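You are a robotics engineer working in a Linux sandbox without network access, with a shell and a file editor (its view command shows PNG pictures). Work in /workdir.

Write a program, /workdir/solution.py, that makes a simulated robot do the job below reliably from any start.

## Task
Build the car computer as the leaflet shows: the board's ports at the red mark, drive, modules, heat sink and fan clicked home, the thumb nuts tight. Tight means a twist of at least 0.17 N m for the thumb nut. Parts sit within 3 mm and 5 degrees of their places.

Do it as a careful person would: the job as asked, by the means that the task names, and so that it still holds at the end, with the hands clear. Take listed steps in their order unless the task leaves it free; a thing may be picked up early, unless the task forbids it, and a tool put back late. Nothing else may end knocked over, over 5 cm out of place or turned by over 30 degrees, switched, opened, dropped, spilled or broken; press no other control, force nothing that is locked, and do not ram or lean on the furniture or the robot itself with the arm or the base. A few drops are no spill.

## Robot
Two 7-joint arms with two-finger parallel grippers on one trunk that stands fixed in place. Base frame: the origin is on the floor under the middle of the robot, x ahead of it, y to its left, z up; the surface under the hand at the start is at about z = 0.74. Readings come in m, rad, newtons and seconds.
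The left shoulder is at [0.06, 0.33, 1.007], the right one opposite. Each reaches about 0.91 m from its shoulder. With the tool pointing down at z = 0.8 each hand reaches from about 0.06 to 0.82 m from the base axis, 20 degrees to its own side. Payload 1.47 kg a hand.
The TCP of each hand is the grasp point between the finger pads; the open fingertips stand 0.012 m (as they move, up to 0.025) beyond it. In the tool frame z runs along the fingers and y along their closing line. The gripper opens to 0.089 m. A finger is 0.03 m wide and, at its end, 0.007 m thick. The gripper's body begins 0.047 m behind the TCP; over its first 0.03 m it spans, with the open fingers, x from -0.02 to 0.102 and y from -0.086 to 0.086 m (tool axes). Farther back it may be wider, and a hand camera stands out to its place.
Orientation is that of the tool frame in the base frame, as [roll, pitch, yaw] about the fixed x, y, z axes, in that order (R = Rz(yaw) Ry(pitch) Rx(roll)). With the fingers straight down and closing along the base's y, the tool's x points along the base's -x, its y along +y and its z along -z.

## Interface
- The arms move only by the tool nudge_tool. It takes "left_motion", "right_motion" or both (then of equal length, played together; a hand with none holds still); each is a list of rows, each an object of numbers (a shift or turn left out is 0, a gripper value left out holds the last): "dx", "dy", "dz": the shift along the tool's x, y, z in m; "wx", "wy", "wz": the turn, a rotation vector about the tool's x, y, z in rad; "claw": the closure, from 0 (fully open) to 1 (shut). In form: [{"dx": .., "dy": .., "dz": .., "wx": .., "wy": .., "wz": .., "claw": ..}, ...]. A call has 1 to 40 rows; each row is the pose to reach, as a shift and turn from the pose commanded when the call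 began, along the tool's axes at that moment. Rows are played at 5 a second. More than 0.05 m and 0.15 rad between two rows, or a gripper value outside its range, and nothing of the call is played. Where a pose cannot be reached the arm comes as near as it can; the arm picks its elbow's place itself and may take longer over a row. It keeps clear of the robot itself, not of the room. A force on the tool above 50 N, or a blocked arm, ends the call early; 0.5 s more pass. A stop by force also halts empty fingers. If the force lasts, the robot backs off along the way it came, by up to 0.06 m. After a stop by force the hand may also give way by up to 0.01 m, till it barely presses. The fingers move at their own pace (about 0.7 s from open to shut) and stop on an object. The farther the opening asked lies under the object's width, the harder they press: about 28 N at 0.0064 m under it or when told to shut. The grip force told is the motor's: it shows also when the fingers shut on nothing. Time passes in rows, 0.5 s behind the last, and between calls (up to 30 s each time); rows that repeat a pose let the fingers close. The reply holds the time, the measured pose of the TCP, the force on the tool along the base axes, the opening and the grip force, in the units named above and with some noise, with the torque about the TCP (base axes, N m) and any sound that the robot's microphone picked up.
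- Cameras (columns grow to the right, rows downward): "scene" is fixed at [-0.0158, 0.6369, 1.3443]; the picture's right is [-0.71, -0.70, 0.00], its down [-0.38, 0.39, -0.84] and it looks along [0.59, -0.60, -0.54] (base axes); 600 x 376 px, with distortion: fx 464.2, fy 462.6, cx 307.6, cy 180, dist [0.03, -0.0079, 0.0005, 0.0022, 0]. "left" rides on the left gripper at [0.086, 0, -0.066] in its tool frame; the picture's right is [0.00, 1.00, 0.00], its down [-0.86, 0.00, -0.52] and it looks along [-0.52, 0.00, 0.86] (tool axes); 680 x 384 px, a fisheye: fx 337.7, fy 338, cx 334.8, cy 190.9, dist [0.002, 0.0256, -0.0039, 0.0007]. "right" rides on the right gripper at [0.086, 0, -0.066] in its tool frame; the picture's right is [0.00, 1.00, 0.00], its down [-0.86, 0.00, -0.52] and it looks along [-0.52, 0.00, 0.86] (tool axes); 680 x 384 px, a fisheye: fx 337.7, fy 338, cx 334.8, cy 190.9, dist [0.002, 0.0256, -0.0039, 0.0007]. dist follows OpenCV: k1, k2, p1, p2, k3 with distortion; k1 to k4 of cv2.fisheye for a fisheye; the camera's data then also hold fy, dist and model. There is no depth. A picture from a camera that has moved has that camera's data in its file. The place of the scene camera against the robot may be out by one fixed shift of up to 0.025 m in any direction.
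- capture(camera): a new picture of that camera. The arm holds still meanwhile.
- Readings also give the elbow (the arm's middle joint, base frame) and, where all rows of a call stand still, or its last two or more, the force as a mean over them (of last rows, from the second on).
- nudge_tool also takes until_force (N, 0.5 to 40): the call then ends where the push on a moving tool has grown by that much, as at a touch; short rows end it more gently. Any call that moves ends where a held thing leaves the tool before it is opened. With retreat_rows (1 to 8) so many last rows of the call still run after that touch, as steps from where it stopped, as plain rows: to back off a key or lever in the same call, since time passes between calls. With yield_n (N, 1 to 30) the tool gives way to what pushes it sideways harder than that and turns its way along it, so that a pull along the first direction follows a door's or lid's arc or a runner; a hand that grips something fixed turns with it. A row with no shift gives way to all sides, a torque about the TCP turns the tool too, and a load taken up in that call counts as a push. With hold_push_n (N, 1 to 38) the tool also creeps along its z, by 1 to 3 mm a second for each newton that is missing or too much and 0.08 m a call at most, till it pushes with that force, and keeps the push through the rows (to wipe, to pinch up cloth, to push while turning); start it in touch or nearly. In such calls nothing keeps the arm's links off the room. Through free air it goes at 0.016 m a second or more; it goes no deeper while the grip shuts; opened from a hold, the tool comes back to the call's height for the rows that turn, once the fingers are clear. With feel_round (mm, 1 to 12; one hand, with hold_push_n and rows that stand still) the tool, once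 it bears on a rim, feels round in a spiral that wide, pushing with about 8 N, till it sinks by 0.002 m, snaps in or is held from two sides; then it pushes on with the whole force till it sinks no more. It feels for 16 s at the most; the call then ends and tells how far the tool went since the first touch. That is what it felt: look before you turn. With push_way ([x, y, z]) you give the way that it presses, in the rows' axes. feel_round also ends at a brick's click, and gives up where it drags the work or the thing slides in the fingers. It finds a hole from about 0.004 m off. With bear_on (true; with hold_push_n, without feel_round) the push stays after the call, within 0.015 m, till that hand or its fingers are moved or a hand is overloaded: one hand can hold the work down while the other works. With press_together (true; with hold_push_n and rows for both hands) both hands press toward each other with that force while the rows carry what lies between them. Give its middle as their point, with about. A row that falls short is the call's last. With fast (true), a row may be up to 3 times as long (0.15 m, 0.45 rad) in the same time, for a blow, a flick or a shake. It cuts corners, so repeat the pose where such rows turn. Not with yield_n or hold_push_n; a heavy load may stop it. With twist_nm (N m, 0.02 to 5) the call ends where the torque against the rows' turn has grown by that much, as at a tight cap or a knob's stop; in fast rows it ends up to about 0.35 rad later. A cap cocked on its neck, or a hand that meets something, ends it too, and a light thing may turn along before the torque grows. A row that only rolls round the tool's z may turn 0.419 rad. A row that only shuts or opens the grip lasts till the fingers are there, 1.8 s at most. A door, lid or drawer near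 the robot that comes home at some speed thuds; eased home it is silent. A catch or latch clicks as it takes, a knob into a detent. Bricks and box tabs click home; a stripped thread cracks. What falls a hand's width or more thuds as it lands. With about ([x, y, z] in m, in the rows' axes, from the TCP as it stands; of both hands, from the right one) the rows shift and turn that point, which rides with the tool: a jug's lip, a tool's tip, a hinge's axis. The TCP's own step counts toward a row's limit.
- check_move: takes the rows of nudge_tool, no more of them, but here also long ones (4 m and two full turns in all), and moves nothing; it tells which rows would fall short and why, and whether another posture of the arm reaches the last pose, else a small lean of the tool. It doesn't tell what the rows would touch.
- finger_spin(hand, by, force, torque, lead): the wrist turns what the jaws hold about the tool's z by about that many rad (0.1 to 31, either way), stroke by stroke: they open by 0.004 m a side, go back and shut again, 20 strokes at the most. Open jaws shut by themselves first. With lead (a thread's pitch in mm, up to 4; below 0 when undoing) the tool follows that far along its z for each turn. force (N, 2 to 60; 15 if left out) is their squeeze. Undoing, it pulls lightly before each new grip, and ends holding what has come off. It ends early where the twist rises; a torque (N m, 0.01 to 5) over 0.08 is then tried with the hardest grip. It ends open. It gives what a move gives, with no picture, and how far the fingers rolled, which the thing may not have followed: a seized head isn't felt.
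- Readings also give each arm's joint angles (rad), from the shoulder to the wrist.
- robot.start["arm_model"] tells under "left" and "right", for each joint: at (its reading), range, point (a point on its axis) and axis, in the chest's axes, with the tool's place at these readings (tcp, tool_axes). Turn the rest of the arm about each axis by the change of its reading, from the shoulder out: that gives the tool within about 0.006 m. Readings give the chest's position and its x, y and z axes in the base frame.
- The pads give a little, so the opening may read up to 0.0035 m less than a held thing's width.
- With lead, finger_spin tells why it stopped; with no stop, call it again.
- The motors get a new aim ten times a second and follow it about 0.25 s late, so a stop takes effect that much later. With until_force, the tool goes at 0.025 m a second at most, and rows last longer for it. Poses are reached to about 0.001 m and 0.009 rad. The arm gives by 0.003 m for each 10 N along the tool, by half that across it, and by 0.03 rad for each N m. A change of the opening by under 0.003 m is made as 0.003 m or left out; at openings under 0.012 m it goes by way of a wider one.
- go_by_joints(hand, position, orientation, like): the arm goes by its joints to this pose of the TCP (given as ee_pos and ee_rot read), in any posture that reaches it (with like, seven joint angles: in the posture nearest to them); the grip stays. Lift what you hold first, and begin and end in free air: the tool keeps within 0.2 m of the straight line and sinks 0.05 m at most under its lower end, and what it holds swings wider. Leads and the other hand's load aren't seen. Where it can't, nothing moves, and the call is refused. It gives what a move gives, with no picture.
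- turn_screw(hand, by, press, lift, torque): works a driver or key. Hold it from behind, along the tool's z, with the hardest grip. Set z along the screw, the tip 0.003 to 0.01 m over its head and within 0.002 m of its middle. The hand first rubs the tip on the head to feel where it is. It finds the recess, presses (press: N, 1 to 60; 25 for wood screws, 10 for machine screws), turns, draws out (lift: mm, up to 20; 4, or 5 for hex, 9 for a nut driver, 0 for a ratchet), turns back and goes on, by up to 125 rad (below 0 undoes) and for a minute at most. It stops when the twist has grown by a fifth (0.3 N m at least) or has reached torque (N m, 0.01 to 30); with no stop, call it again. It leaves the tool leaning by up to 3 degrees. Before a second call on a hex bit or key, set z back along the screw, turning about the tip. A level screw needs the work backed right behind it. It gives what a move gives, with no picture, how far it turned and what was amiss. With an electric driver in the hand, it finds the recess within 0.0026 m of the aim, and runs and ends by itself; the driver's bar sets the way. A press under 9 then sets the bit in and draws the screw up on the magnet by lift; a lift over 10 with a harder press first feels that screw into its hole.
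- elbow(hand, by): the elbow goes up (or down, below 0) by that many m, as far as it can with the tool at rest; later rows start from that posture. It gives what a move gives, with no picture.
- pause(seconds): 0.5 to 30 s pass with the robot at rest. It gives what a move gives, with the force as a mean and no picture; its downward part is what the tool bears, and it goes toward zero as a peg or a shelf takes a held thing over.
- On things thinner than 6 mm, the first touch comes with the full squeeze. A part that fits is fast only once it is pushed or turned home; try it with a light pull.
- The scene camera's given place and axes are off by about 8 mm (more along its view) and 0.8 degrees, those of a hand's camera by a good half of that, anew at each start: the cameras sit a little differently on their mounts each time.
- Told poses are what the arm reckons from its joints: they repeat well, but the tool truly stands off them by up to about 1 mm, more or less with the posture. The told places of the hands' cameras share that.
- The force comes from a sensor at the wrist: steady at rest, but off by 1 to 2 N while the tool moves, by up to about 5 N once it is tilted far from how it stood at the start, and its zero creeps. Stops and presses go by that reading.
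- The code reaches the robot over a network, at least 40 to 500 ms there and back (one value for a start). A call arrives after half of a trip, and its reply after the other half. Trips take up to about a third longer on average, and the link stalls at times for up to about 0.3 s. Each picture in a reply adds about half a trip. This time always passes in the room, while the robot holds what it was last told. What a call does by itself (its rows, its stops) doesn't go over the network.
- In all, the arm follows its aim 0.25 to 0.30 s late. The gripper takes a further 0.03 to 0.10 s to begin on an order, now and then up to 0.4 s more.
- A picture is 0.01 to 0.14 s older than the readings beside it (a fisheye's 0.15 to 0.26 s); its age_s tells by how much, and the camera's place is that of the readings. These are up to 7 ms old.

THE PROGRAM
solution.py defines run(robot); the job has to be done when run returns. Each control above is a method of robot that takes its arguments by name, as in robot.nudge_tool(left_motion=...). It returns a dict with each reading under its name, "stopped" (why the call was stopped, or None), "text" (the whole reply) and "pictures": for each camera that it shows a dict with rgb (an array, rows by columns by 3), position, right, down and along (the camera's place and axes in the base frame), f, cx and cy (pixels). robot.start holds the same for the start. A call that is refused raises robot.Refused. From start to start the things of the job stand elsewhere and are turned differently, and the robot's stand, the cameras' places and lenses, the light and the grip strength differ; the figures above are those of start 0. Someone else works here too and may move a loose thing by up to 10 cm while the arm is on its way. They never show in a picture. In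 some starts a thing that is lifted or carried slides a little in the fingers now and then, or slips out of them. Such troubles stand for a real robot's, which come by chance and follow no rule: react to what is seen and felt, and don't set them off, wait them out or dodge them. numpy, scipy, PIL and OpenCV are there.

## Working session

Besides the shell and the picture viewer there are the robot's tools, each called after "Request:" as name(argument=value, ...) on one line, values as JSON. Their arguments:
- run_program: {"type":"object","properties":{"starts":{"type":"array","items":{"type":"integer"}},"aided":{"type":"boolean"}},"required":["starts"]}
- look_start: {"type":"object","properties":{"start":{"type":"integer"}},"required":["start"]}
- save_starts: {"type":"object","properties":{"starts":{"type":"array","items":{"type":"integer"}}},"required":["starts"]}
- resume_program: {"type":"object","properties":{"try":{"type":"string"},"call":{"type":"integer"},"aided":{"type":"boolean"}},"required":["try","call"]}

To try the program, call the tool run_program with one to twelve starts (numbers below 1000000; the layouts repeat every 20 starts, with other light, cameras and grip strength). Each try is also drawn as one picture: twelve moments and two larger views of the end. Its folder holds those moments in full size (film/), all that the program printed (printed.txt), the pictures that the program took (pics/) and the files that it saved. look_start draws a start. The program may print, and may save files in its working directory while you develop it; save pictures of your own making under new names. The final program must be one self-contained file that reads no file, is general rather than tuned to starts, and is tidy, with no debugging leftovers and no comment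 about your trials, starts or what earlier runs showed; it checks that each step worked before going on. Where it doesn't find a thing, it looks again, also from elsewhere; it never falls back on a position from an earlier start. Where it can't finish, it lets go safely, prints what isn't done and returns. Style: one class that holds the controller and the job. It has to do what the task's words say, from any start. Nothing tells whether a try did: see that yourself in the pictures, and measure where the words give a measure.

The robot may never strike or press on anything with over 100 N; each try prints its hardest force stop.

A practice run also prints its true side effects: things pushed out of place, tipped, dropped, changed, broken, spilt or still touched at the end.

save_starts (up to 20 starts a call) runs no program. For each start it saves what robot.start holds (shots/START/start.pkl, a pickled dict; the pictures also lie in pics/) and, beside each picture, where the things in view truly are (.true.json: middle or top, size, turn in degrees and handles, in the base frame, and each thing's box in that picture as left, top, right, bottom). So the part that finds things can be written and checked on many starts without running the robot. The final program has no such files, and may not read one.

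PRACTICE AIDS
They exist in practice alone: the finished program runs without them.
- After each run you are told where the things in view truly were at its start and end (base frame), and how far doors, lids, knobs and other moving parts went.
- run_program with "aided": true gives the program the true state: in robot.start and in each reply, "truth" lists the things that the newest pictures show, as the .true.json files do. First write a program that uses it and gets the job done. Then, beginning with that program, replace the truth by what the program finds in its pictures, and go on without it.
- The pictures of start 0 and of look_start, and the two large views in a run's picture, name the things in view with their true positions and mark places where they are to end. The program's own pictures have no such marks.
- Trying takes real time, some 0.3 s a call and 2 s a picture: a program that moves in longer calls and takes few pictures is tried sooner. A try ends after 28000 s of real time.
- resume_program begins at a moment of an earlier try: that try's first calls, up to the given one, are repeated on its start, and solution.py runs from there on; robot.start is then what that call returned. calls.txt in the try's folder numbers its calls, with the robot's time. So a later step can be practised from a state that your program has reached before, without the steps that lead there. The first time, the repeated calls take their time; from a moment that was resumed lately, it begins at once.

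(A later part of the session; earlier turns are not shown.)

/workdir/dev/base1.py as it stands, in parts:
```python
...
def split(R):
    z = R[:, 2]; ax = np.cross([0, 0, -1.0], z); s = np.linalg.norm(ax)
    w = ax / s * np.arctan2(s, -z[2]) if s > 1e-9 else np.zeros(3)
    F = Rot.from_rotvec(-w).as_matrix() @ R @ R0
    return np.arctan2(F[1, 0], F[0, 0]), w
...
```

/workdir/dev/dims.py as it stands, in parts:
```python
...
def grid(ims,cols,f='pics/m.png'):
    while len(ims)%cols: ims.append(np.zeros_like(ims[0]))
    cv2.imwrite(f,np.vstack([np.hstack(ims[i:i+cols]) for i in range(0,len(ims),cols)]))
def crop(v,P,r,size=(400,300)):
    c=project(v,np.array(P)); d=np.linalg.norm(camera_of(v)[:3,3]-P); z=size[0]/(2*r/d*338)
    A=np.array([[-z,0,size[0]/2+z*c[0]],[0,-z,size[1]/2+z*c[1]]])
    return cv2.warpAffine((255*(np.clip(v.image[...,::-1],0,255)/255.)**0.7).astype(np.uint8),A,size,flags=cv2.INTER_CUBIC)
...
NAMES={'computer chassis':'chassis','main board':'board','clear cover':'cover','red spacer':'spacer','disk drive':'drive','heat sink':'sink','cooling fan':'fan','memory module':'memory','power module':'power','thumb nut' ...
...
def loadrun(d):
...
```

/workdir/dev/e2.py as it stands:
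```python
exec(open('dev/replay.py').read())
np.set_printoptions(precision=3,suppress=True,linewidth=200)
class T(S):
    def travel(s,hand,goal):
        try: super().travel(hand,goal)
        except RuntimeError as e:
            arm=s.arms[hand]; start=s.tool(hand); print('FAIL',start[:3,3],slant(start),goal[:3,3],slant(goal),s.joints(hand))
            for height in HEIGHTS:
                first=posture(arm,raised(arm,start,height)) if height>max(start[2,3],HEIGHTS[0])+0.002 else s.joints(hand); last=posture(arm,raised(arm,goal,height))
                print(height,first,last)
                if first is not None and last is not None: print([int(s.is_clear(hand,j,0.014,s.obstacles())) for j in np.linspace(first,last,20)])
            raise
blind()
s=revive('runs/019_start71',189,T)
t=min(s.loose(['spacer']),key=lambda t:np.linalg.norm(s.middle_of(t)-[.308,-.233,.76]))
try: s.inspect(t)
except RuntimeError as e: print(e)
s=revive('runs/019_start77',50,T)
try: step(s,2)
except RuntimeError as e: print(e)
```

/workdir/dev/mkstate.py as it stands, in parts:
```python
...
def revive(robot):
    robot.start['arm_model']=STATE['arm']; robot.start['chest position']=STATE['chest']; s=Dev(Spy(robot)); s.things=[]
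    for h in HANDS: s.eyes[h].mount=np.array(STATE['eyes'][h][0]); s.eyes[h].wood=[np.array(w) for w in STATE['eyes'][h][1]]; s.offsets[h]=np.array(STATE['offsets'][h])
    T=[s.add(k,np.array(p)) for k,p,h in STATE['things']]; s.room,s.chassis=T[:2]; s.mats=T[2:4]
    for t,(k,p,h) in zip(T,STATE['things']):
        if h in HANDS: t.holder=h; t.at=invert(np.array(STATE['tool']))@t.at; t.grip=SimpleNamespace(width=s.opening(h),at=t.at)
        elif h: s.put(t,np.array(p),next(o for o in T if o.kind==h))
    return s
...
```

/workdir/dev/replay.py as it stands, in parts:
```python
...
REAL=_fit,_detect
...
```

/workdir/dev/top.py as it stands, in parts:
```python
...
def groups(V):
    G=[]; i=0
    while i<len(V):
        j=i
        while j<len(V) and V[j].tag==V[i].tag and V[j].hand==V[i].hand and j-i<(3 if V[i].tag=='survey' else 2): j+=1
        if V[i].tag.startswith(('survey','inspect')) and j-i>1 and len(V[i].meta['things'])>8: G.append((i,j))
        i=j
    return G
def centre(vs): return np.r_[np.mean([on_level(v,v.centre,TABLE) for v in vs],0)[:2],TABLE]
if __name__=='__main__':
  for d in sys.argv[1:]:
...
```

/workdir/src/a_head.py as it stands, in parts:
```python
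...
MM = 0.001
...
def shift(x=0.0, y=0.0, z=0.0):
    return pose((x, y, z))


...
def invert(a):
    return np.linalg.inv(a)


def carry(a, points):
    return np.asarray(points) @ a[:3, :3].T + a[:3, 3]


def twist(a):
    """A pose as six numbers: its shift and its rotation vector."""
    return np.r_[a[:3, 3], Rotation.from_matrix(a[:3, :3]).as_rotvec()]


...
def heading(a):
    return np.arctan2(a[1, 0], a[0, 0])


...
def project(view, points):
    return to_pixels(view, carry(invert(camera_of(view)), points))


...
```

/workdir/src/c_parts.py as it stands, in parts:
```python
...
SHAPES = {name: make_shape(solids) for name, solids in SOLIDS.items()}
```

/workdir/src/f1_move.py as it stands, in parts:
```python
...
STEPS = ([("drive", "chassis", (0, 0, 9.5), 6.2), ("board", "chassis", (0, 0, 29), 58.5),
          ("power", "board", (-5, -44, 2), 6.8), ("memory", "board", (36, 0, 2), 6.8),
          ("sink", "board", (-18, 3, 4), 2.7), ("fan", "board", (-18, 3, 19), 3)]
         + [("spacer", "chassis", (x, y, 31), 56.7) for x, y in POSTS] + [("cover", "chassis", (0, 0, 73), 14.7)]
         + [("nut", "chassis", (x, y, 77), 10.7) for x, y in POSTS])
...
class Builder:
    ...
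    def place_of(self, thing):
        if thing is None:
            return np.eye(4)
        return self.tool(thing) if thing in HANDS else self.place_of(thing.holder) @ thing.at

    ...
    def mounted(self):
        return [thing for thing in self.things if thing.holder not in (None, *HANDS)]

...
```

```bash
cd /workdir; sed -i "s/019_start71',189/019_start71',190/" dev/e2.py; python3 dev/e2.py 2>&1 | cut -c1-200 | head -60
```

```text
[   3] inspect spacer v 0
FAIL [ 0.318 -0.239  0.87 ] 0.10000000000000275 [ 0.299 -0.228  0.843] 0.10000000000000053 [ 0.309 -0.498 -0.022  2.792  0.079  0.917  0.776]
0.87 [ 0.309 -0.498 -0.022  2.792  0.079  0.917  0.776] [ 0.432 -0.686  0.035  2.937 -0.083  0.838 -2.091]
[1, 1, 1, 1, 1, 1, 1, 1, 1, 1, 1, 1, 1, 1, 1, 1, 0, 0, 0, 0]
0.9 [ 0.305 -0.56  -0.021  2.739  0.073  1.031  0.785] [ 0.437 -0.752  0.031  2.879 -0.076  0.961 -2.102]
[1, 1, 1, 1, 1, 1, 1, 1, 1, 1, 0, 0, 0, 0, 0, 0, 0, 0, 0, 0]
0.94 [ 0.302 -0.616 -0.019  2.655  0.067  1.171  0.795] [ 0.441 -0.805  0.028  2.788 -0.071  1.105 -2.113]
[1, 1, 1, 1, 1, 1, 1, 0, 0, 0, 0, 0, 0, 0, 0, 0, 0, 0, 0, 0]
0.99 [ 0.299 -0.65  -0.018  2.532  0.064  1.328  0.804] [ 0.444 -0.831  0.026  2.657 -0.068  1.261 -2.124]
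[1, 1, 1, 1, 1, 0, 0, 0, 0, 0, 0, 0, 0, 0, 0, 0, 0, 0, 0, 0]
1.06 [ 0.297 -0.648 -0.016  2.331  0.063  1.526  0.815] [ 0.445 -0.813  0.024  2.449 -0.067  1.452 -2.137]
[1, 1, 1, 1, 1, 0, 0, 0, 0, 0, 0, 0, 0, 0, 0, 0, 0, 0, 0, 0]
there is no free way for the arm
[   3] ===== power try 0 call 0
[   3] inspect power v 0
[  12]   find power 0.80(0.80)[430 282 745] t90 | rest []
[  12] take power left c7.2 w44 d5 slant 34/56 open 58/58 v2
FAIL [0.425 0.295 0.87 ] 0.10000000000000053 [0.391 0.298 0.827] 0.5890486225480855 [ 0.077 -0.227 -0.021  2.596  0.128  0.733  1.926]
0.87 [ 0.077 -0.227 -0.021  2.596  0.128  0.733  1.926] None
0.9 [ 0.074 -0.288 -0.021  2.554  0.114  0.835  1.942] None
0.94 [ 0.07  -0.351 -0.021  2.485  0.101  0.967  1.958] None
0.99 [ 0.066 -0.399 -0.019  2.378  0.092  1.122  1.973] None
1.06 [ 0.062 -0.42  -0.018  2.195  0.086  1.325  1.99 ] None
[  13] TROUBLE  there is no free way for the arm
there is no free way for the arm
```

```bash
cd /workdir; for n in 65 72 78; do echo "## $n"; grep -B9 "sink has slipped" runs/019_start$n/dev.txt | grep -v "find[A-Z]* [a-z]*  | rest\|=====\|chassis \[" | cut -c1-200; done; echo; grep -B12 -A3 "held thing left" runs/019_start60/dev.txt | cut -c1-200
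```

```text
## 65
[ 809] look_round [524.2 251.2 872.2] v 84
[ 823]   find sink 0.46(0.54)[520 210 755]<[-1  0 -4] y0 t19/26> | rest [0.24, 0.21]
[ 823] inspect sink v 87
[ 843]   find sink 0.47(0.61)[519 209 759]<[-2 -1  0] y0 t26/26> | rest [0.21, 0.17]
[ 843] take sink left c4.9 w46 d10 slant 15/11 open 60/51 v89
[ 863]   last 0.74/176 [-0.4 -0.2 -0.1  0.2  0.1 -0.1] <[-2 -1  0] y0 t26/26> w 46.1
[ 865]     ! 533 nudge_tool stopped in row 4 (left hand): the held thing left the tool; the commanded pose is now the measured one
[ 865] TROUBLE  the sink has slipped out of the fingers
## 72
[1048] inspect sink v 116
[1071]   find sink 0.60(0.72)[395 276 758]<[0 1 1] y-0 t0/0> | rest [0.18, 0.14]
[1071] take sink left c1.0 w46 d12 slant 0/0 open 60/60 v118
[1089]   last 0.66/178 [ 0.2  0.2  0.1 -0.3  0.  -0.2] <[0 1 1] y-0 t0/0> w 46.0
[1092]     ! 553 nudge_tool stopped in row 3 (left hand): the held thing left the tool; the commanded pose is now the measured one
[1092] TROUBLE  the sink has slipped out of the fingers
--
[1109] inspect sink v 122
[1129]   find sink 0.58(0.69)[394 276 758]<[0 1 1] y0 t0/0> | rest [0.17, 0.15]
[1129] take sink right c1.6 w46 d12 slant 0/0 open 60/60 v124
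[1160]   last 0.62/158 [ 1.1  2.2 -3.5  0.8 -0.4  0.2] <[0 1 1] y0 t0/0> w 46.0
[1162]     ! 591 nudge_tool stopped in row 3 (right hand): the held thing left the tool; the commanded pose is now the measured one
[1162] TROUBLE  the sink has slipped out of the fingers
## 78
[ 659]     ! 426 nudge_tool the left tool went since the first touch: [-0.0001, 0.0004, -0.0059] | heard: snap | stopped in row 3 (left hand): it sank and bears again, or is held from two sides; the c
[ 659]     feel [ 0.  -0.4 -2. ] F [-0.5  0.1  1.9] M [ 7 22 -1]
[ 661]     push 1.0 r0.0 [-0.2 -0.6 -2. ] F [ 0.6 -0.4  0.7] M [ 3 10  1]
[ 664] inspect sink v 72
[ 680]   find sink 0.67(0.79)[441 333 758]<[0 0 1] y0 t0/0> | rest [0.22, 0.15]
[ 680] take sink left c0.0 w46 d12 slant 0/0 open 60/60 v74
[ 695]   last 0.69/178 [ 0.   0.1  0.3 -0.1  0.2 -0.1] <[0 0 1] y-0 t0/0> w 46.0
[ 697]     ! 450 nudge_tool stopped in row 3 (left hand): the held thing left the tool; the commanded pose is now the measured one
[ 697] TROUBLE  the sink has slipped out of the fingers

[  80]   find fan 0.78(0.85)[490 260 754]<[0 0 0] y0 t0/0> | rest [0.31, 0.3]
[  80]   find sink 0.68(0.74)[493 340 757]<[-1  0  0] y0 t0/0> | rest [0.28, 0.27]
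[  80]   find cover 0.69(0.76)[ 657 -141  768]<[-1  1  0] y-0 t0/0> | rest [0.33, 0.32]
[  80]   find spacer 0.85(0.95)[ 530 -201  770]<[0 0 1] t0/0> 0.82(0.90)[529 -97 770]<[-1  0  1] t0/0> 0.82(0.92)[ 534 -171  770]<[-1  0  1] t0/0> 0.77(0.86)[ 398 -311  761]<[-1 -1  0] t0/0> | rest []
[  80]   find nut 0.87(0.96)[ 517 -310  748]<[ 0 -1  1] t0/0> 0.78(0.89)[ 450 -212  756]<[ 0 -1  1] t0/0> 0.77(0.87)[ 472 -149  756]<[0 0 1] t0/0> 0.75(0.89)[471 -97 756]<[-1  0  1] t0/0> | rest [0.24
[  80]   find memory 0.46(0.60)[641 270 763]<[0 1 0] y0 t0/0> | rest [0.36, 0.36]
[  80]   find power 0.54(0.77)[563 267 765]<[-1  0  1] y-0 t0/0> | rest [0.18, 0.18]
[  80] ===== drive try 0 call 52
[  80] inspect drive v 16
[ 124]   find drive 0.59(0.73)[525 433 754]<[0 0 1] y0 t0/0> | rest [0.22, 0.09]
[ 124] take drive left c0.1 w54 d9 slant 0/0 open 68/68 v18
[ 148]   last 0.76/236 [-0.3 -0.2  0.8  0.6  0.2  0.1] <[0 0 1] y0 t0/0> w 54.1
[ 154]     ! 79 go_by_joints heard: thud | stopped (left hand): the held thing left the tool; the commanded pose is now the measured one
[ 154] DROP drive way foot 111 [636.5 105.4 856. ] chassis frame [  1.6 -41.6 116. ]
[ 157] TROUBLE  dropped
[ 158] look_round [635.5 104.2 873.3] v 19
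[ 175]   find drive  | rest []
[ 175]   findTOP drive 0.58(0.67)[639 116 755]<[ 0  1 -2] y0 t0/8> | rest [0.37, 0.35]
[ 175]   chassis [632.1  64.  740.5] 171.6 <[-1  0] y-0 t0/0>
[ 175] ===== drive try 1 call 92
[ 175] inspect drive v 22
[ 195]   find drive  | rest [0.0]
[ 195]   findTOP drive 0.57(0.65)[638 115 758]<[-1  0  1] y0 t8/8> | rest [0.28, 0.25]
[ 195] take drive left c0.2 w54 d8 slant 8/0 open 68/68 v24
[ 216]   last 0.67/227 [-0.3 -0.6  0.2 -0.2 -0.1  0.3] <[0 1 1] y0 t8/8> w 54.1
[ 221]     ! 117 go_by_joints stopped (left hand): the held thing left the tool; the commanded pose is now the measured one
[ 221] TROUBLE  stopped (left hand): the held thing left the tool; the commanded pose is now the measured one
[ 223] look_round [633.2  66.1 870. ] v 25
[ 237]   find drive  | rest []
[ 237]   findTOP drive 0.66(0.71)[634  60 761]<[0 0 1] y1 t0/0> | rest [0.32, 0.26]
```

```bash
cd /workdir; cat > dev/win.sh <<'E'
# win.sh run t0 t1 kind
awk -v a=$2 -v b=$3 '{t=substr($0,2,4)+0; if(t>=a&&t<=b)print}' runs/$1/dev.txt | grep -E "$4|TROUBLE|look_round" | cut -c1-${5:-170}
E
bash dev/win.sh 019_start62 123 235 drive; echo; bash dev/win.sh 019_start64 147 440 "drive" | grep -v "rest \[\]" | head -30; echo;  bash dev/win.sh 019_start71 152 310 drive| head -14; sed -n 60,120p dev/dims.py
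```

```text
[ 123] DROP drive over foot 99 [450.6  75.  844.4] chassis frame [ -0.1  -0.2 104.4]
[ 125] TROUBLE  dropped
[ 127] look_round [450.5  75.  863.1] v 20
[ 142]   find drive  | rest []
[ 142]   findTOP drive 0.63(0.68)[451  75 754]<[ 0  0 -1] y0 t0/0> | rest [0.29, 0.24]
[ 142] ===== drive try 1 call 91
[ 142] inspect drive v 23
[ 159]   find drive  | rest [0.0]
[ 159]   findTOP drive  | rest [0.55, 0.55]
[ 159] TROUBLE  the drive is not where it was
[ 165] look_round [465.6  95.3 854.7] v 25
[ 174]   find drive  | rest []
[ 174]   findTOP drive  | rest [0.66, 0.29]
[ 174] ===== drive try 2 call 111
[ 174] look_round [484.6 337.3 749.1] v 28
[ 195]   find drive  | rest [0.14, 0.11]
[ 195]   findTOP drive  | rest [0.37, 0.31]
[ 195] look_round [450.7  75.2 787.6] v 31
[ 216]   find drive  | rest []
[ 216]   findTOP drive 0.60(0.65)[451  75 754]<[ 0  0 -1] y0 t0/0> | rest [0.3, 0.22]
[ 216] inspect drive v 34
[ 232]   find drive  | rest [0.0]
[ 232]   findTOP drive  | rest [0.54, 0.54]
[ 232] TROUBLE  the drive is not where it was

[ 147] DROP drive over foot 100 [584.9  26.1 845.3] chassis frame [  0.   -0.3 105.3]
[ 150] TROUBLE  dropped
[ 152] look_round [584.9  26.  863.6] v 20
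[ 169]   findTOP drive 0.65(0.70)[585  25 754]<[-1 -1 -1] y0 t0/0> | rest [0.38, 0.37]
[ 169] ===== drive try 1 call 89
[ 169] inspect drive v 23
[ 190]   find drive  | rest [0.0]
[ 190]   findTOP drive  | rest [0.51, 0.51]
[ 190] TROUBLE  the drive is not where it was
[ 196] look_round [603.1  43.5 854.2] v 25
[ 207]   findTOP drive  | rest [0.64, 0.37]
[ 207] ===== drive try 2 call 109
[ 207] look_round [619.4 284.9 749. ] v 28
[ 230]   find drive  | rest [0.12, 0.11]
[ 230]   findTOP drive  | rest [0.49, 0.31]
[ 230] look_round [585.1  26.2 787.4] v 31
[ 252]   findTOP drive  | rest [0.68, 0.36]
[ 252] look_round [ 619.2 -224.7  749.1] v 34
[ 279]   findTOP drive  | rest [0.46, 0.26]
[ 279] look_round [619.4 554.9 749. ] v 37
[ 304]   find drive  | rest [0.07, 0.07]
[ 304]   findTOP drive  | rest [0.1, 0.09]
[ 304] look_round [ 719.2 -324.7  749.1] v 40
[ 328]   findTOP drive  | rest [0.13]
[ 328] look_round [769.4 384.9 749. ] v 43
[ 350]   find drive  | rest [0.07, 0.06]
[ 350]   findTOP drive  | rest [0.07, 0.07]
[ 350] TROUBLE  no drive is to be seen
[ 357] look_round [742.7 305.1 956.6] v 46
[ 372]   find drive  | rest [0.12, 0.11]

[ 152] DROP drive way foot 113 [532.6 275.2 857.8] chassis frame [199.1 -70.4 117.8]
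[ 154] TROUBLE  dropped
[ 156] look_round [532.7 275.5 876.2] v 19
[ 172]   find drive  | rest [0.07, 0.07]
[ 172]   findTOP drive  | rest [0.1, 0.09]
[ 172] ===== drive try 1 call 91
[ 172] look_round [469.1 333.9 749. ] v 22
[ 192]   find drive  | rest [0.15, 0.14]
[ 192]   findTOP drive  | rest [0.14, 0.13]
[ 192] look_round [534.2  64.1 787.1] v 25
[ 215]   find drive  | rest []
[ 215]   findTOP drive  | rest [0.26, 0.14]
[ 215] look_round [ 470.  -177.2  749.5] v 28
[ 239]   find drive  | rest []
    c=project(v,np.array(P)); d=np.linalg.norm(camera_of(v)[:3,3]-P); z=size[0]/(2*r/d*338)
    A=np.array([[-z,0,size[0]/2+z*c[0]],[0,-z,size[1]/2+z*c[1]]])
    return cv2.warpAffine((255*(np.clip(v.image[...,::-1],0,255)/255.)**0.7).astype(np.uint8),A,size,flags=cv2.INTER_CUBIC)
def P0(x,y,z,yaw): return shift(x,y,z)@spin(z=np.radians(yaw))
def symties(i): return [((i,0),(i,3),-1),((i,1),(i,4),-1)]
NAMES={'computer chassis':'chassis','main board':'board','clear cover':'cover','red spacer':'spacer','disk drive':'drive','heat sink':'sink','cooling fan':'fan','memory module':'memory','power module':'power','thumb nut':'nut'}
def truth(n):
    import json,glob
    out={}
    for t in json.load(open(glob.glob(f'shots/{n%20}/pics/*scene*.true.json')[0]))['things']: out.setdefault(NAMES[t['name']],[]).append(t)
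    return out
def loadlog(f):
    L=pickle.load(open(f,'rb')); eyes={h:SimpleNamespace(mount=MOUNT.copy(),wood=[]) for h in HANDS}; V=[]
    for l in L:
        if 'tool' not in l:
            r=l['read']; h=l['hand']; l['tool']=pose(r[h+'_ee_pos'],Rotation.from_euler('xyz',r[h+'_ee_rot']).as_matrix()); l['opening']=r[h+'_gripper_width']
        v=mkview(l['pic'],l['tool'],eyes[l['hand']],l['opening']); v.tag=l['tag']; v.hand=l['hand']; v.truth=l.get('truth'); learn_wood(v); V.append(v)
    return V,eyes
LOGS={5:'runs/004_start5/log.pkl',1:'runs/006_start1/log.pkl',3:'runs/006_start3/log.pkl',10:'runs/006_start10/log.pkl',13:'runs/006_start13/log.pkl'}
def loadrun(d):
    import glob,json
    L=pickle.load(open(d+'/log.pkl','rb')); L=L['views'] if isinstance(L,dict) else L
    F=sorted([f for f in glob.glob(d+'/pics/*.png') if not f.split('/')[-1].startswith('000') and 'scene' not in f],key=lambda f:int(f.split('/')[-1].split('_')[0]))
    eyes={h:SimpleNamespace(mount=MOUNT.copy(),wood=[]) for h in HANDS}; V=[]
    for l,f in zip(L,F[-len(L):] if len(F)>len(L) else F):
        p=json.load(open(f[:-3]+'json')); p['rgb']=cv2.imread(f)[...,::-1]
        v=mkview(p,l['tool'],eyes[l['hand']],l['opening']); v.tag=l['tag']; v.hand=l['hand']; v.file=f; v.meta=l
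        if 'mount' in l: v.eye.mount=l['mount']
        if l['tag'] in('chassis','survey'): learn_wood(v)
        V.append(v)
    return V,eyes
NEW=[20,21,22,23,24,26,27,28,30,32,34]
```

```bash
cd /workdir; cat > dev/lost.py <<'E'
exec(open('dev/dims.py').read())
CASES=[(71,'drive',172),(62,'board',324),(64,'power',583),(60,'memory',612),(64,'memory',1220),(65,'memory',602),(68,'memory',760),(69,'memory',580),(72,'memory',510),(73,'memory',630),(72,'fan',1325),(73,'fan',1475),(65,'sink',880),(73,'sink',1155),(60,'cover',2202),(65,'cover',2248),(73,'cover',2535),(77,'cover',1800),(62,'drive',142),(64,'sink',1940)]
_R={}
def run_(n):
    if n not in _R: _R.clear(); _R[n]=loadrun(f'runs/019_start{n}')[0]
    return _R[n]
def case(n,kind,t):
    V=run_(n); i=max(k for k,v in enumerate(V) if v.meta['clock']<=t+1 and v.tag=='survey'); Vs=V[i-2:i+1]
    T=[x for v in V[i-2:i+9] for x in v.meta['truth'] if NAMES.get(x['name'])==kind]
    return Vs,T[0] if T else None,i
if __name__=='__main__':
    ims=[]
    for n,kind,t in CASES:
        Vs,T,i=case(n,kind,t); C=Vs[0].meta['things'][1][1]
        if T is None: print(n,kind,'none'); continue
        print(n,kind,i,(carry(invert(C),np.array(T['centre']))*1e3).round(),'yaw',round(T['yaw']-np.degrees(heading(C))),'tilt',T.get('tilt'))
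        v=min(Vs,key=lambda v:np.linalg.norm(project(v,np.array(T['centre']))-[340,130])); im=crop(v,np.array(T['centre']),0.09,(320,240)); cv2.putText(im,f'{n} {kind}',(4,16),0,0.55,(0,0,255),2); cv2.circle(im,(160,120),3,(255,0,255),-1); ims.append(im)
    grid(ims,5)
E
python3 dev/lost.py
```

```text
71 drive 21 [222. -76.  25.] yaw -281 tilt 152
62 board 46 [  6. -10.  63.] yaw 1 tilt 31
64 power 68 [-87.  16.  26.] yaw 180 tilt 178
60 memory 60 [ 31. -25.  40.] yaw -1 tilt 59
64 memory 135 [36.  0. 53.] yaw 2 tilt 1
65 memory 63 [107. -10.   1.] yaw -179 tilt 90
68 memory 68 [37. -0. 51.] yaw 0 tilt 4
69 memory 55 [35.  1. 52.] yaw 1 tilt 1
72 memory 49 [53. 32. 46.] yaw -163 tilt 8
73 memory 63 [-16.  14.  55.] yaw 16 tilt 164
72 fan 139 [-20.   2.  55.] yaw -90 tilt 0
73 fan 153 [-105.   -9.   10.] yaw 272 tilt 165
65 sink 92 [132.  36.  17.] yaw -165 tilt 18
73 sink 129 [  57. -100.   14.] yaw 224 tilt 9
60 cover 197 [-1.  1. 85.] yaw 1 tilt 0
65 cover 209 [-0. -0. 84.] yaw 1 tilt 0
73 cover 266 [-19.  14.  78.] yaw 12 tilt 35
77 cover 136 [-109.  246.   29.] yaw -267 tilt 0
62 drive 22 [-0. -1. 15.] yaw 0 tilt 0
64 sink 201 [-129.   27.   31.] yaw 143 tilt 44
```

View /workdir/pics/m.png

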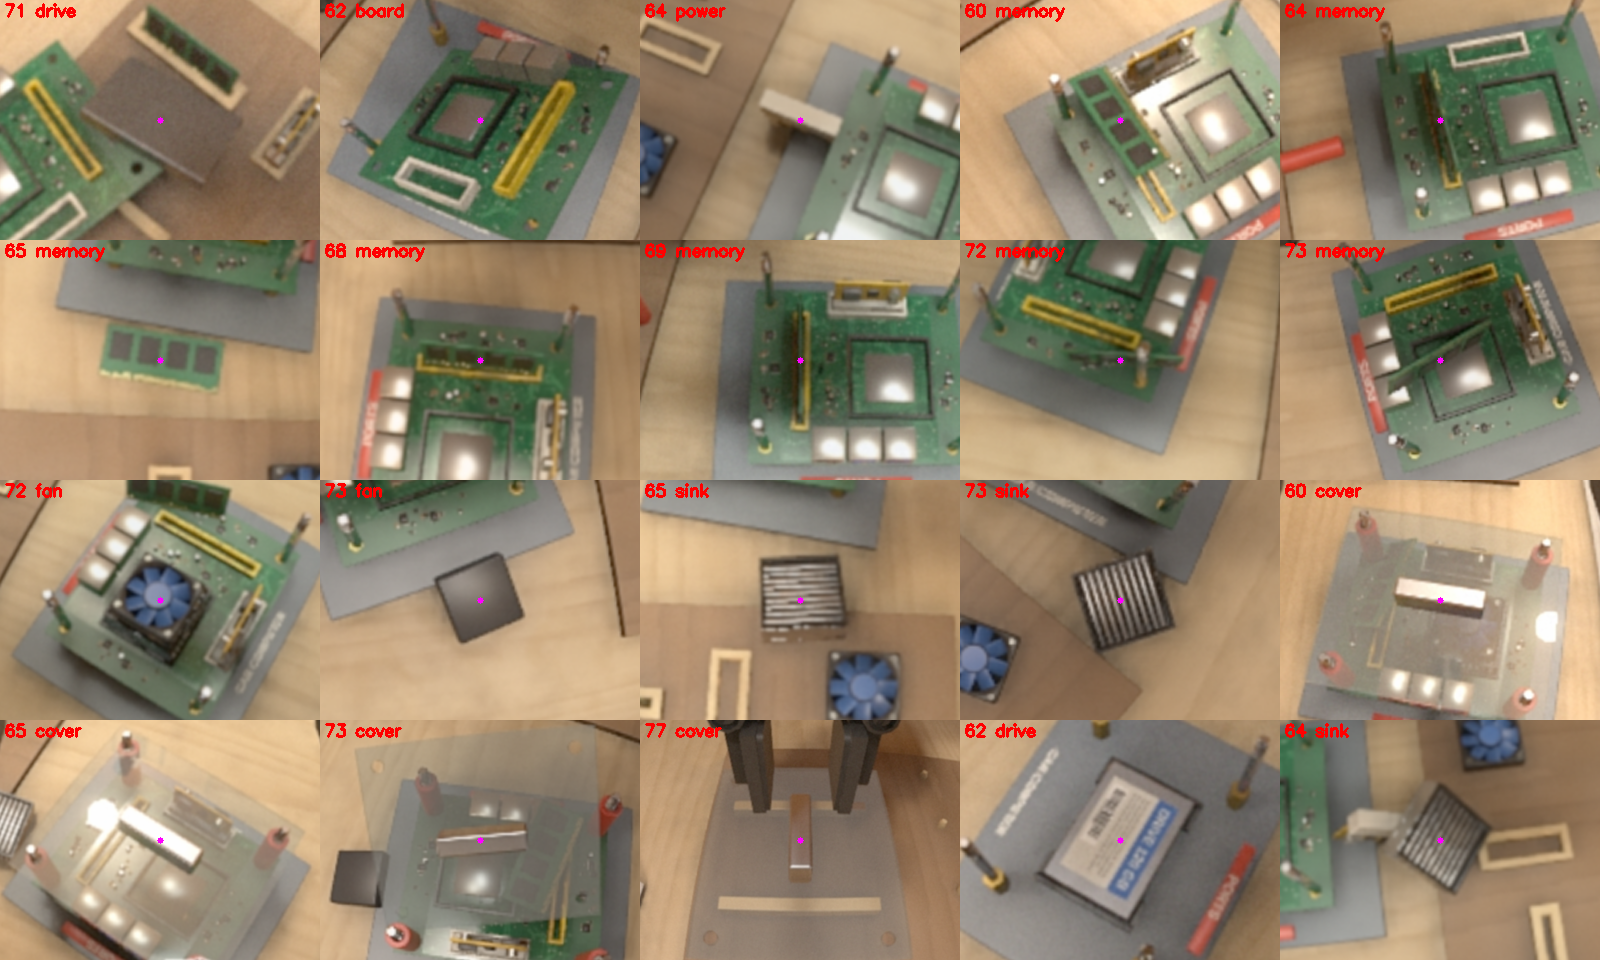

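```bash
cd /workdir; bash dev/win.sh 019_start72 2124 2830 "spacer|put" 190 | grep -v "rest \[\]" | head -50; echo; bash dev/win.sh 019_start69 2423 2640 "nut|last|put" 170| grep -v "  | rest"
```

```text
[2124] DROP spacer way foot 91 [ 514.4 -240.9  852.5] chassis frame [ 127.7 -252.   113.1]
[2127] TROUBLE  dropped
[2128] look_round [ 513.8 -240.7  873. ] v 227
[2144]   find spacer  | rest [0.32, 0.32]
[2144]   findTOP spacer 0.69(0.76)[ 514 -240  785]<[0 1 3] t1/0> | rest [0.41, 0.18]
[2144] ===== spacer try 1 call 1105
[2144] inspect spacer v 230
[2166]   find spacer 0.52(0.76)[ 514 -240  783]<[0 1 1] t2/0> | rest [0.31, 0.3]
[2166] take spacer right c0.0 w14 d15 slant 2/0 open 28/28 v232
[2216] put [319.  -71.9 740. ] t0
[2230] inspect spacer v 234
[2247]   find spacer 0.73(0.82)[319 -71 761]<[0 1 0] t0/0> | rest [0.27, 0.25]
[2247] take spacer right c0.0 w14 d15 slant 0/0 open 28/28 v236
[2297] put [319.  -71.9 740. ] t0
[2309] inspect spacer v 238
[2327] take spacer right c0.0 w14 d15 slant 0/0 open 28/28 v240
[2373] put [319.  -71.9 740. ] t0
[2387] inspect spacer v 242
[2404]   find spacer 0.70(0.79)[319 -71 761]<[0 0 0] t0/0> | rest [0.24]
[2404] take spacer right c0.0 w14 d15 slant 0/0 open 28/28 v244
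[2453] put [319.  -71.9 740. ] t0
[2466] TROUBLE  there is no way to bring the spacer to its place
[2470] look_round [318.7 -72.1 828.2] v 246
[2485] ===== spacer try 2 call 1250
[2485] inspect spacer v 249
[2509]   find spacer 0.73(0.82)[320 -71 761]<[0 1 0] t0/0> | rest [0.35, 0.28]
[2509] take spacer right c0.0 w14 d15 slant 0/0 open 28/28 v251
[2559] put [319.  -70.1 740. ] t0
[2573] inspect spacer v 253
[2588]   find spacer 0.74(0.85)[320 -70 761]<[1 1 0] t0/0> | rest [0.25, 0.21]
[2588] take spacer right c0.0 w14 d15 slant 0/0 open 28/28 v255
[2638] put [319.  -70.1 740. ] t0
[2651] inspect spacer v 257
[2667]   find spacer 0.74(0.83)[320 -70 761]<[1 1 0] t0/0> | rest [0.31, 0.26]
[2667] take spacer right c0.0 w14 d15 slant 0/0 open 28/28 v259
[2718] put [319.  -70.1 740. ] t0
[2730] inspect spacer v 261
[2746]   find spacer 0.75(0.83)[319 -70 762]<[0 1 1] t0/0> | rest [0.3, 0.24]
[2746] take spacer right c0.0 w14 d15 slant 0/0 open 28/28 v263
[2797] put [319.  -70.1 740. ] t0
[2810] TROUBLE  there is no way to bring the spacer to its place
[2813] look_round [319.7 -70.  828.7] v 265
[2829] ===== spacer try 3 call 1397
[2829] inspect spacer v 268

[2423] DROP nut way foot 148 [ 645.7 -154.1  895.5] chassis frame [134.8  16.1 155.5]
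[2427] TROUBLE  dropped
[2428] look_round [ 646.8 -153.3  916.8] v 226
[2443]   find nut 0.53(0.62)[ 646 -130  746]<[ 0  1 -1] t45/180> | rest []
[2443] ===== nut try 1 call 1321
[2443] inspect nut v 229
[2475]   find nut 0.60(0.70)[ 645 -131  748]<[-1  0  1] t180/180> | rest [0.14, 0.11]
[2475] take nut right c5.9 w25 d3 slant 23/67 open 39/39 v231
[2511]   last 0.81/56 [-1.2  0.1  0.2 -0.  -0.1 -0. ] <[-1  0  2] t180/180> w 38.3
[2511] TROUBLE  the fingers have missed the nut
[2516] look_round [ 651.2 -143.1  774.7] v 232
[2530] ===== nut try 2 call 1354
[2530] inspect nut v 235
[2560]   find nut 0.59(0.70)[ 647 -128  748] t180 | rest [0.15, 0.14]
[2560] take nut right c6.0 w25 d3 slant 23/67 open 39/39 v237
[2595]   last 0.77/56 [-0.7  0.2  0.4 -0.  -0.1 -0. ]  w 38.9
[2595] TROUBLE  the fingers have missed the nut
[2601] look_round [ 646.3 -139.3  776.4] v 238
[2614] ===== nut try 3 call 1386
[2614] inspect nut v 241
```

```bash
cd /workdir; bash dev/win.sh 019_start77 1776 2000 "cover" 170 | head -30; echo; bash dev/win.sh 019_start65 586 760 "memory" 170| head -22; echo;  bash dev/win.sh 019_start65 865 940 "sink" 170 | head; echo; bash dev/win.sh 019_start68 375 480 "power|last" 170
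```

```text
[1776] DROP cover way foot 130 [597.8  60.4 880.4] chassis frame [-10.7  14.7 141.3]
[1779] TROUBLE  dropped
[1780] look_round [597.9  60.4 900.1] v 135
[1806]   find cover  | rest [0.12, 0.11]
[1806]   findTOP cover  | rest [0.15, 0.14]
[1806] ===== cover try 1 call 933
[1806] look_round [ 619.9 -175.7  749. ] v 138
[1841]   find cover  | rest [0.08, 0.07]
[1841]   findTOP cover  | rest [0.2, 0.18]
[1841] look_round [587.9  75.7 787.5] v 141
[1871]   find cover  | rest [0.28, 0.27]
[1871]   findTOP cover  | rest [0.18, 0.13]
[1871] look_round [626.8 346.4 749.5] v 144
[1900]   find cover  | rest [0.07, 0.06]
[1900]   findTOP cover  | rest [0.2, 0.15]
[1900] look_round [626.8 616.4 749.5] v 147
[1924]   find cover  | rest [0.21, 0.18]
[1924]   findTOP cover  | rest [0.22, 0.15]
[1924] look_round [ 719.9 -275.7  749. ] v 150
[1952]   find cover  | rest [0.2, 0.07]
[1952]   findTOP cover 0.62(0.89)[867 -47 759]<[ 269 -108  -80] y-8 t0/0> | rest [0.2, 0.19]
[1952] inspect cover v 153
[1958] TROUBLE  the camera can't be brought to a place
[1959] look_round [ 702.7 -254.   970.3] v 153
[1976] ===== cover try 2 call 999
[1976] inspect cover v 156
[1978] TROUBLE  the camera can't be brought to a place
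[1980] look_round [ 684.8 -232.   970.1] v 156
[1998] ===== cover try 3 call 1010
[1998] inspect cover v 159

[ 586] DROP memory way foot 125 [578.4 157.8 880.6] chassis frame [ 92.9 -30.3 139.1]
[ 588] TROUBLE  dropped
[ 589] look_round [579.  157.6 900.8] v 61
[ 602]   find memory 0.69(0.82)[560 172 743]<[-2 -4  1] y-15 t90/90> | rest [0.49, 0.49]
[ 602] ===== memory try 1 call 381
[ 602] inspect memory v 64
[ 624]   find memory 0.70(0.80)[560 171 743]<[-2 -5  1] y-23 t90/90> | rest [0.49, 0.49]
[ 624] take memory left c8.9 w68 d3 slant 56/34 open 82/82 v66
[ 670] inspect memory v 69
[ 684]   find memory  | rest [0.22, 0.22]
[ 684]   findTOP memory  | rest [0.21, 0.21]
[ 684] TROUBLE  the memory is not where it was
[ 694] look_round [653.3 278.2 855.9] v 71
[ 705]   find memory 0.34(0.51)[636 265 768]<[-4  0  5] y0 t5/180> | rest [0.22, 0.21]
[ 705] ===== memory try 2 call 440
[ 705] inspect memory v 74
[ 721]   find memory  | rest [0.23, 0.23]
[ 721]   findTOP memory  | rest [0.26, 0.25]
[ 721] TROUBLE  the memory is not where it was
[ 730] look_round [650.7 278.1 859.9] v 76
[ 740]   find memory 0.31(0.51)[639 264 766]<[-1 -1  3] y1 t2/180> | rest [0.23, 0.19]
[ 740] ===== memory try 3 call 460

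[ 865] TROUBLE  the sink has slipped out of the fingers
[ 869] look_round [518.6 204.2 810.8] v 90
[ 880]   find sink 0.63(0.70)[520 209 755]<[-1  0 -1] y-0 t20/18> | rest [0.26, 0.19]
[ 880] ===== sink try 2 call 544
[ 880] inspect sink v 93
[ 901]   find sink  | rest [0.37, 0.23]
[ 901]   findTOP sink  | rest [0.37, 0.26]
[ 901] TROUBLE  the sink is not where it was
[ 909] look_round [531.5 221.5 844.2] v 95
[ 920]   find sink 0.66(0.74)[520 208 755]<[-1 -1 -1] y-0 t20/18> | rest [0.28, 0.19]

[ 375] DROP power over foot 100 [596.6  86.9 856.7] chassis frame [ -3.9 -44.5 117. ]
[ 378] TROUBLE  dropped
[ 380] look_round [596.6  87.1 874.9] v 37
[ 397]   find power  | rest [0.0, 0.0]
[ 397]   findTOP power  | rest [0.32, 0.31]
[ 397] ===== power try 1 call 215
[ 397] look_round [565.4 335.3 748.7] v 40
[ 423]   find power  | rest [0.0, 0.0]
[ 423]   findTOP power 0.57(0.68)[616 113 805]<[ 2 25 22] y-51 t99/92> | rest [0.51, 0.5]
[ 423] inspect power v 43
[ 438]   find power  | rest [-0.0, 0.0]
[ 438]   findTOP power 0.46(0.59)[614  89 789]<[0 1 6] y0 t94/92> | rest [0.29, 0.27]
[ 438] take power left c8.6 w44 d4 slant 28/67 open 58/58 v45
[ 453]   last 0.19/124 [-0.1 -0.1  0.2 -0.  -0.1 -0.1] <[1 1 5] y0 t94/92> w 58.1
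[ 453] TROUBLE  the power has been moved
[ 456] look_round [643.  105.  853.5] v 46
[ 471] ===== power try 2 call 247
[ 471] inspect power v 49
```

```bash
cd /workdir; bash dev/win.sh 019_start69 2475 2760 "." 230 | grep -v "  | rest\|chassis \["| head -40; cat dev/top.py
```

```text
[2475]   find nut 0.60(0.70)[ 645 -131  748]<[-1  0  1] t180/180> | rest [0.14, 0.11]
[2475] take nut right c5.9 w25 d3 slant 23/67 open 39/39 v231
[2511]   last 0.81/56 [-1.2  0.1  0.2 -0.  -0.1 -0. ] <[-1  0  2] t180/180> w 38.3
[2511] TROUBLE  the fingers have missed the nut
[2516] look_round [ 651.2 -143.1  774.7] v 232
[2530] ===== nut try 2 call 1354
[2530] inspect nut v 235
[2560]   find nut 0.59(0.70)[ 647 -128  748] t180 | rest [0.15, 0.14]
[2560] take nut right c6.0 w25 d3 slant 23/67 open 39/39 v237
[2595]   last 0.77/56 [-0.7  0.2  0.4 -0.  -0.1 -0. ]  w 38.9
[2595] TROUBLE  the fingers have missed the nut
[2601] look_round [ 646.3 -139.3  776.4] v 238
[2614] ===== nut try 3 call 1386
[2614] inspect nut v 241
[2643]   find nut 0.49(0.58)[ 659 -123  745]<[ 0 -1 -2] t0/180> | rest [0.28, 0.13]
[2643] take nut right c0.5 w25 d9 slant 11/11 open 39/39 v243
[2672]   last 0.41/54 [ 0.3  0.4 -1.2 -0.   0.   0. ] <[-1  0 -4] t0/180> w 24.8
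[2674] put [ 620.7 -272.3  748. ] t0
[2682]   load 0.50/0.51/46  [0.  0.1 0.2 0.  0.2 0. ] <[ 0  0 -4] t0/180>
[2690] inspect nut v 245
[2706]   find nut 0.63(0.70)[ 621 -272  752]<[-1  0 -3] t0/180> | rest []
[2706] take nut right c0.1 w25 d11 slant 0/1 open 39/39 v247
[2727]   last 0.62/54 [-0.  -0.1 -1.3  0.   0.  -0. ] <[-1  0 -4] t0/180> w 24.8
[2737]   load 0.62/0.61/47  [ 0.1  0.   0.1 -0.  -0.1 -0. ] <[ 0 -1 -4] t1/179>
[2737]   base v248 0.68/262 [ 0.8 -0.2  0.1 -0.1] <[-1  0] y-0 t1/0>
[2739]   load 0.56/0.56/47  [-0. -0. -0. -0. -0. -0.] <[ 0 -1 -5] t1/179>
[2739]   base v249 0.70/257 [ 0.3  0.  -0.  -0. ] <[-1  0] y-0 t1/0>
[2747]     down [ 0.2  0.3 -2.6] F [-0.7  1.2  0.3] M [-18  -8   0]
[2749]     push 3.0 r0.0 [ 0.1  0.3 -4.6] F [-1.1  1.   3.1] M [-16 -11   0]
# offline: false positives of the on-top search on logged view groups
exec(open('dev/replay.py').read())
def groups(V):
    G=[]; i=0
    while i<len(V):
        j=i
        while j<len(V) and V[j].tag==V[i].tag and V[j].hand==V[i].hand and j-i<(3 if V[i].tag=='survey' else 2): j+=1
        if V[i].tag.startswith(('survey','inspect')) and j-i>1 and len(V[i].meta['things'])>8: G.append((i,j))
        i=j
    return G
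def centre(vs): return np.r_[np.mean([on_level(v,v.centre,TABLE) for v in vs],0)[:2],TABLE]
if __name__=='__main__':
  for d in sys.argv[1:]:
    V,eyes=loadrun(d)
    G=groups(V); G=[g for g in G if V[g[0]].tag=='survey']+[g for g in G if V[g[0]].tag!='survey'][3::6]
    for i,j in G[:7]:
        s=revive(d,j-1); vs=V[i:j]; c=centre(vs); out=[]; t0=time.time()
        for v in vs: v.eye.wood=v.meta['wood']; v.eye.mount=v.meta['mount']
        for kind in STOCK:
            others=s.obstacles(s.room,*s.mats); ground=[(m.shape,m.at) for m in s.mats]
            R=REAL[1](kind,vs,s.region(c,0.22 if j-i==3 else 0.1,0.09),others,ground,[],True)
            for r in R:
                m=carry(r.pose,SHAPES[kind].middle); taken=s.obstacles(s.room,*s.mats,s.chassis if m[2]>TABLE+0.035 else None)
                if lowest(SHAPES[kind],r.pose)>TABLE-0.005 and distance_from(taken,m[None])>min(0.003,SHAPES[kind].half.min()/2):
                    if r.score>0.6*STOCK[kind][1]: out.append('%s %.2f%s %s'%(kind,r.score,'!'*int(r.score>STOCK[kind][1]),(carry(invert(s.chassis.at),m)*1e3).round().astype(int)))
                    break
        print(d[5:],i,vs[0].tag,'%.0fs'%(time.time()-t0),' | '.join(out),flush=True)
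```

```bash
cd /workdir; cat > dev/seat.py <<'E'
exec(open('dev/top.py').read().split("if __name__")[0])
import glob
out={}
for d in sys.argv[1:]:
    V,eyes=loadrun(d); seen={}
    for i,j in groups(V):
        vs=V[i:j]; c=centre(vs)
        if j>=len(V): continue
        s=revive(d,j)
        if np.linalg.norm((c-s.chassis.at[:3,3])[:2])>0.2: continue
        for v in vs: v.eye.wood=v.meta['wood']; v.eye.mount=v.meta['mount']
        M=[t.kind for t in s.mounted()]
        for kind,onto,seat,rim in STEPS[:6]+STEPS[10:11]:
            if kind in M or onto not in M+['chassis'] or (kind=='cover' and M.count('spacer')<4) or (kind=='fan' and 'sink' not in M) or (kind=='drive' and 'board' in M): continue
            base=next(t for t in s.things if t.kind==onto); home=s.place_of(base)@shift(*np.array(seat)*MM); sh=SHAPES[kind]
            T=[x for v in vs for x in v.meta['truth'] if NAMES.get(x['name'])==kind]; e=(np.array(T[0]['centre'])-carry(home,sh.middle))*1e3 if T else np.full(3,999.)
            key=(kind,vs[0].tag[:3],tuple((e/3).round()) if np.linalg.norm(e)<60 else 0); seen[key]=seen.get(key,0)+1
            if seen[key]>2: continue
            B=[(t.shape,s.place_of(t)) for t in s.mounted()]
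            R=[REAL[0](sh,home@shift(z=h*MM),vs,[0.001,0.001,0.003,0.05,0.05,0.03],(5,3,2,2),B) for h in sorted({0,min(rim,15)})]
            r=max(R,key=lambda r:r.match); near=np.hypot(*e[:2])<4
            print(kind,'POS' if near else 'neg',vs[0].tag[:3],'%.2f'%r.match,r.count,d[-2:],i,e.round() if np.linalg.norm(e)<60 else '',(twist(invert(home)@r.pose)[:3]*1e3).round() if near else '',flush=True)
E
export OMP_NUM_THREADS=1; (python3 dev/seat.py runs/019_start{60,62,64,65,68} > /tmp/a.txt 2>&1 & python3 dev/seat.py runs/019_start{69,71,72,73,77,78} > /tmp/b.txt 2>&1; wait); cat /tmp/a.txt /tmp/b.txt | grep POS | sort; for k in drive board power memory sink fan cover; do echo $k $(cat /tmp/a.txt /tmp/b.txt | grep "^$k neg" | awk '{print $4}' | sort -r | head -12); done; tail -3 /tmp/a.txt
```

```text
cover POS sur 0.59 975 65 207 [ 1. -0. -1.] [-0.  0.  1.]
cover POS sur 0.60 975 68 203 [ 0. -1. -1.] [0. 0. 1.]
cover POS sur 0.60 977 65 213 [ 1.  0. -1.] [1. 0. 1.]
cover POS sur 0.61 976 60 201 [ 1. -0. -1.] [-0.  0.  0.]
cover POS sur 0.64 977 68 197 [ 1. -1. -1.] [0. 0. 0.]
cover POS sur 0.67 978 60 195 [ 0. -0. -1.] [-0.  1.  1.]
drive POS ins 0.52 472 64 23 [ 1. -0.  1.] [-0. -0.  2.]
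drive POS ins 0.52 472 64 55 [ 1. -0.  1.] [-0.  0.  2.]
drive POS ins 0.53 472 62 23 [0. 0. 0.] [ 2. -0.  3.]
drive POS ins 0.53 472 62 34 [1. 0. 0.] [ 0. -0.  2.]
drive POS sur 0.21 702 62 50 [-1.  3.  2.] [ 0.  0. -2.]
drive POS sur 0.21 708 62 44 [-1.  3.  2.] [-0.  2.  4.]
drive POS sur 0.64 705 64 25 [ 1. -0.  0.] [ 0. -0.  1.]
drive POS sur 0.65 708 62 25 [ 0. -0.  0.] [-0.  0.  0.]
drive POS sur 0.68 708 62 20 [0. 0. 0.] [-0. -0.  1.]
drive POS sur 0.72 708 64 20 [ 1. -0.  1.] [-0. -0.  1.]
fan POS sur 0.34 254 72 143 [-1. -0.  2.] [-1. -0.  5.]
fan POS sur 0.36 257 72 137 [-1. -0.  2.] [-1. -0.  2.]
memory POS ins 0.45 144 69 199 [-1. -1.  8.] [ 1. -1.  8.]
memory POS ins 0.49 382 68 153 [-1. -2.  5.] [ 2. -0.  7.]
memory POS ins 0.55 149 68 159 [-2. -3.  6.] [ 0. -1.  7.]
memory POS ins 0.61 179 69 144 [-0. -1.  9.] [-1. -1.  8.]
memory POS ins 0.63 248 68 165 [-2. -1.  6.] [ 0. -1.  7.]
memory POS ins 0.71 61 64 228 [-1.  2.  6.] [-0. -1.  7.]
memory POS ins 0.75 63 68 146 [-1. -1.  6.] [ 1. -1.  7.]
memory POS ins 0.78 104 64 235 [-0.  1.  7.] [0. 0. 6.]
memory POS ins 0.78 191 64 223 [ 0. -0.  7.] [2. 0. 7.]
memory POS ins 0.79 170 69 127 [-1. -0.  6.] [ 1. -1.  7.]
memory POS ins 0.79 209 68 135 [ 0. -1.  6.] [1. 1. 6.]
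memory POS ins 0.80 169 69 133 [-1. -1.  6.] [ 1. -0.  7.]
memory POS sur 0.00 0 69 196 [-1. -1.  8.] [0. 0. 0.]
memory POS sur 0.15 444 68 197 [-2. -1.  5.] [ 0. -0. -1.]
memory POS sur 0.19 386 68 203 [-2. -1.  5.] [0. 0. 1.]
memory POS sur 0.44 545 69 141 [-0. -1.  9.] [1. 0. 9.]
memory POS sur 0.46 544 68 156 [-2. -3.  6.] [1. 1. 7.]
memory POS sur 0.47 428 64 133 [ 0. -0.  6.] [ 0.  0. -1.]
memory POS sur 0.48 526 69 59 [ 1. -0.  7.] [1. 1. 7.]
memory POS sur 0.54 394 64 139 [ 0. -0.  7.] [-1.  0.  4.]
memory POS sur 0.54 503 69 53 [ 1. -0.  7.] [-0.  1.  2.]
memory POS sur 0.55 451 68 66 [ 1. -0.  6.] [ 0.  1. -1.]
memory POS sur 0.62 415 68 72 [ 0. -1.  6.] [-2.  0.  8.]
power POS ins 0.37 185 69 44 [4. 1. 7.] [ 1.  0. -3.]
power POS sur 0.53 303 69 41 [4. 1. 7.] [-1. -0.  0.]
drive 0.65 0.57 0.41 0.40 0.28 0.25 0.23 0.22 0.22 0.22 0.21
board 0.21 0.21 0.21 0.21 0.21 0.20 0.20 0.19 0.19 0.18 0.18 0.18
power 0.65 0.60 0.53 0.47 0.46 0.45 0.44 0.43 0.42 0.41 0.39 0.38
memory 0.62 0.61 0.60 0.58 0.55 0.54 0.52 0.52 0.51 0.51 0.50 0.50
sink 0.53 0.53 0.52 0.51 0.50 0.49 0.49 0.49 0.49 0.46 0.45 0.45
fan 0.56 0.49 0.48 0.46 0.45 0.45 0.43 0.41 0.36 0.36 0.34 0.34
cover
cover POS sur 0.64 977 68 197 [ 1. -1. -1.] [0. 0. 0.]
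memory POS sur 0.19 386 68 203 [-2. -1.  5.] [0. 0. 1.]
cover POS sur 0.60 975 68 203 [ 0. -1. -1.] [0. 0. 1.]bash:  8947 Killed                     python3 dev/seat.py runs/019_start{69,71,72,73,77,78} > /tmp/b.txt 2>&1
```

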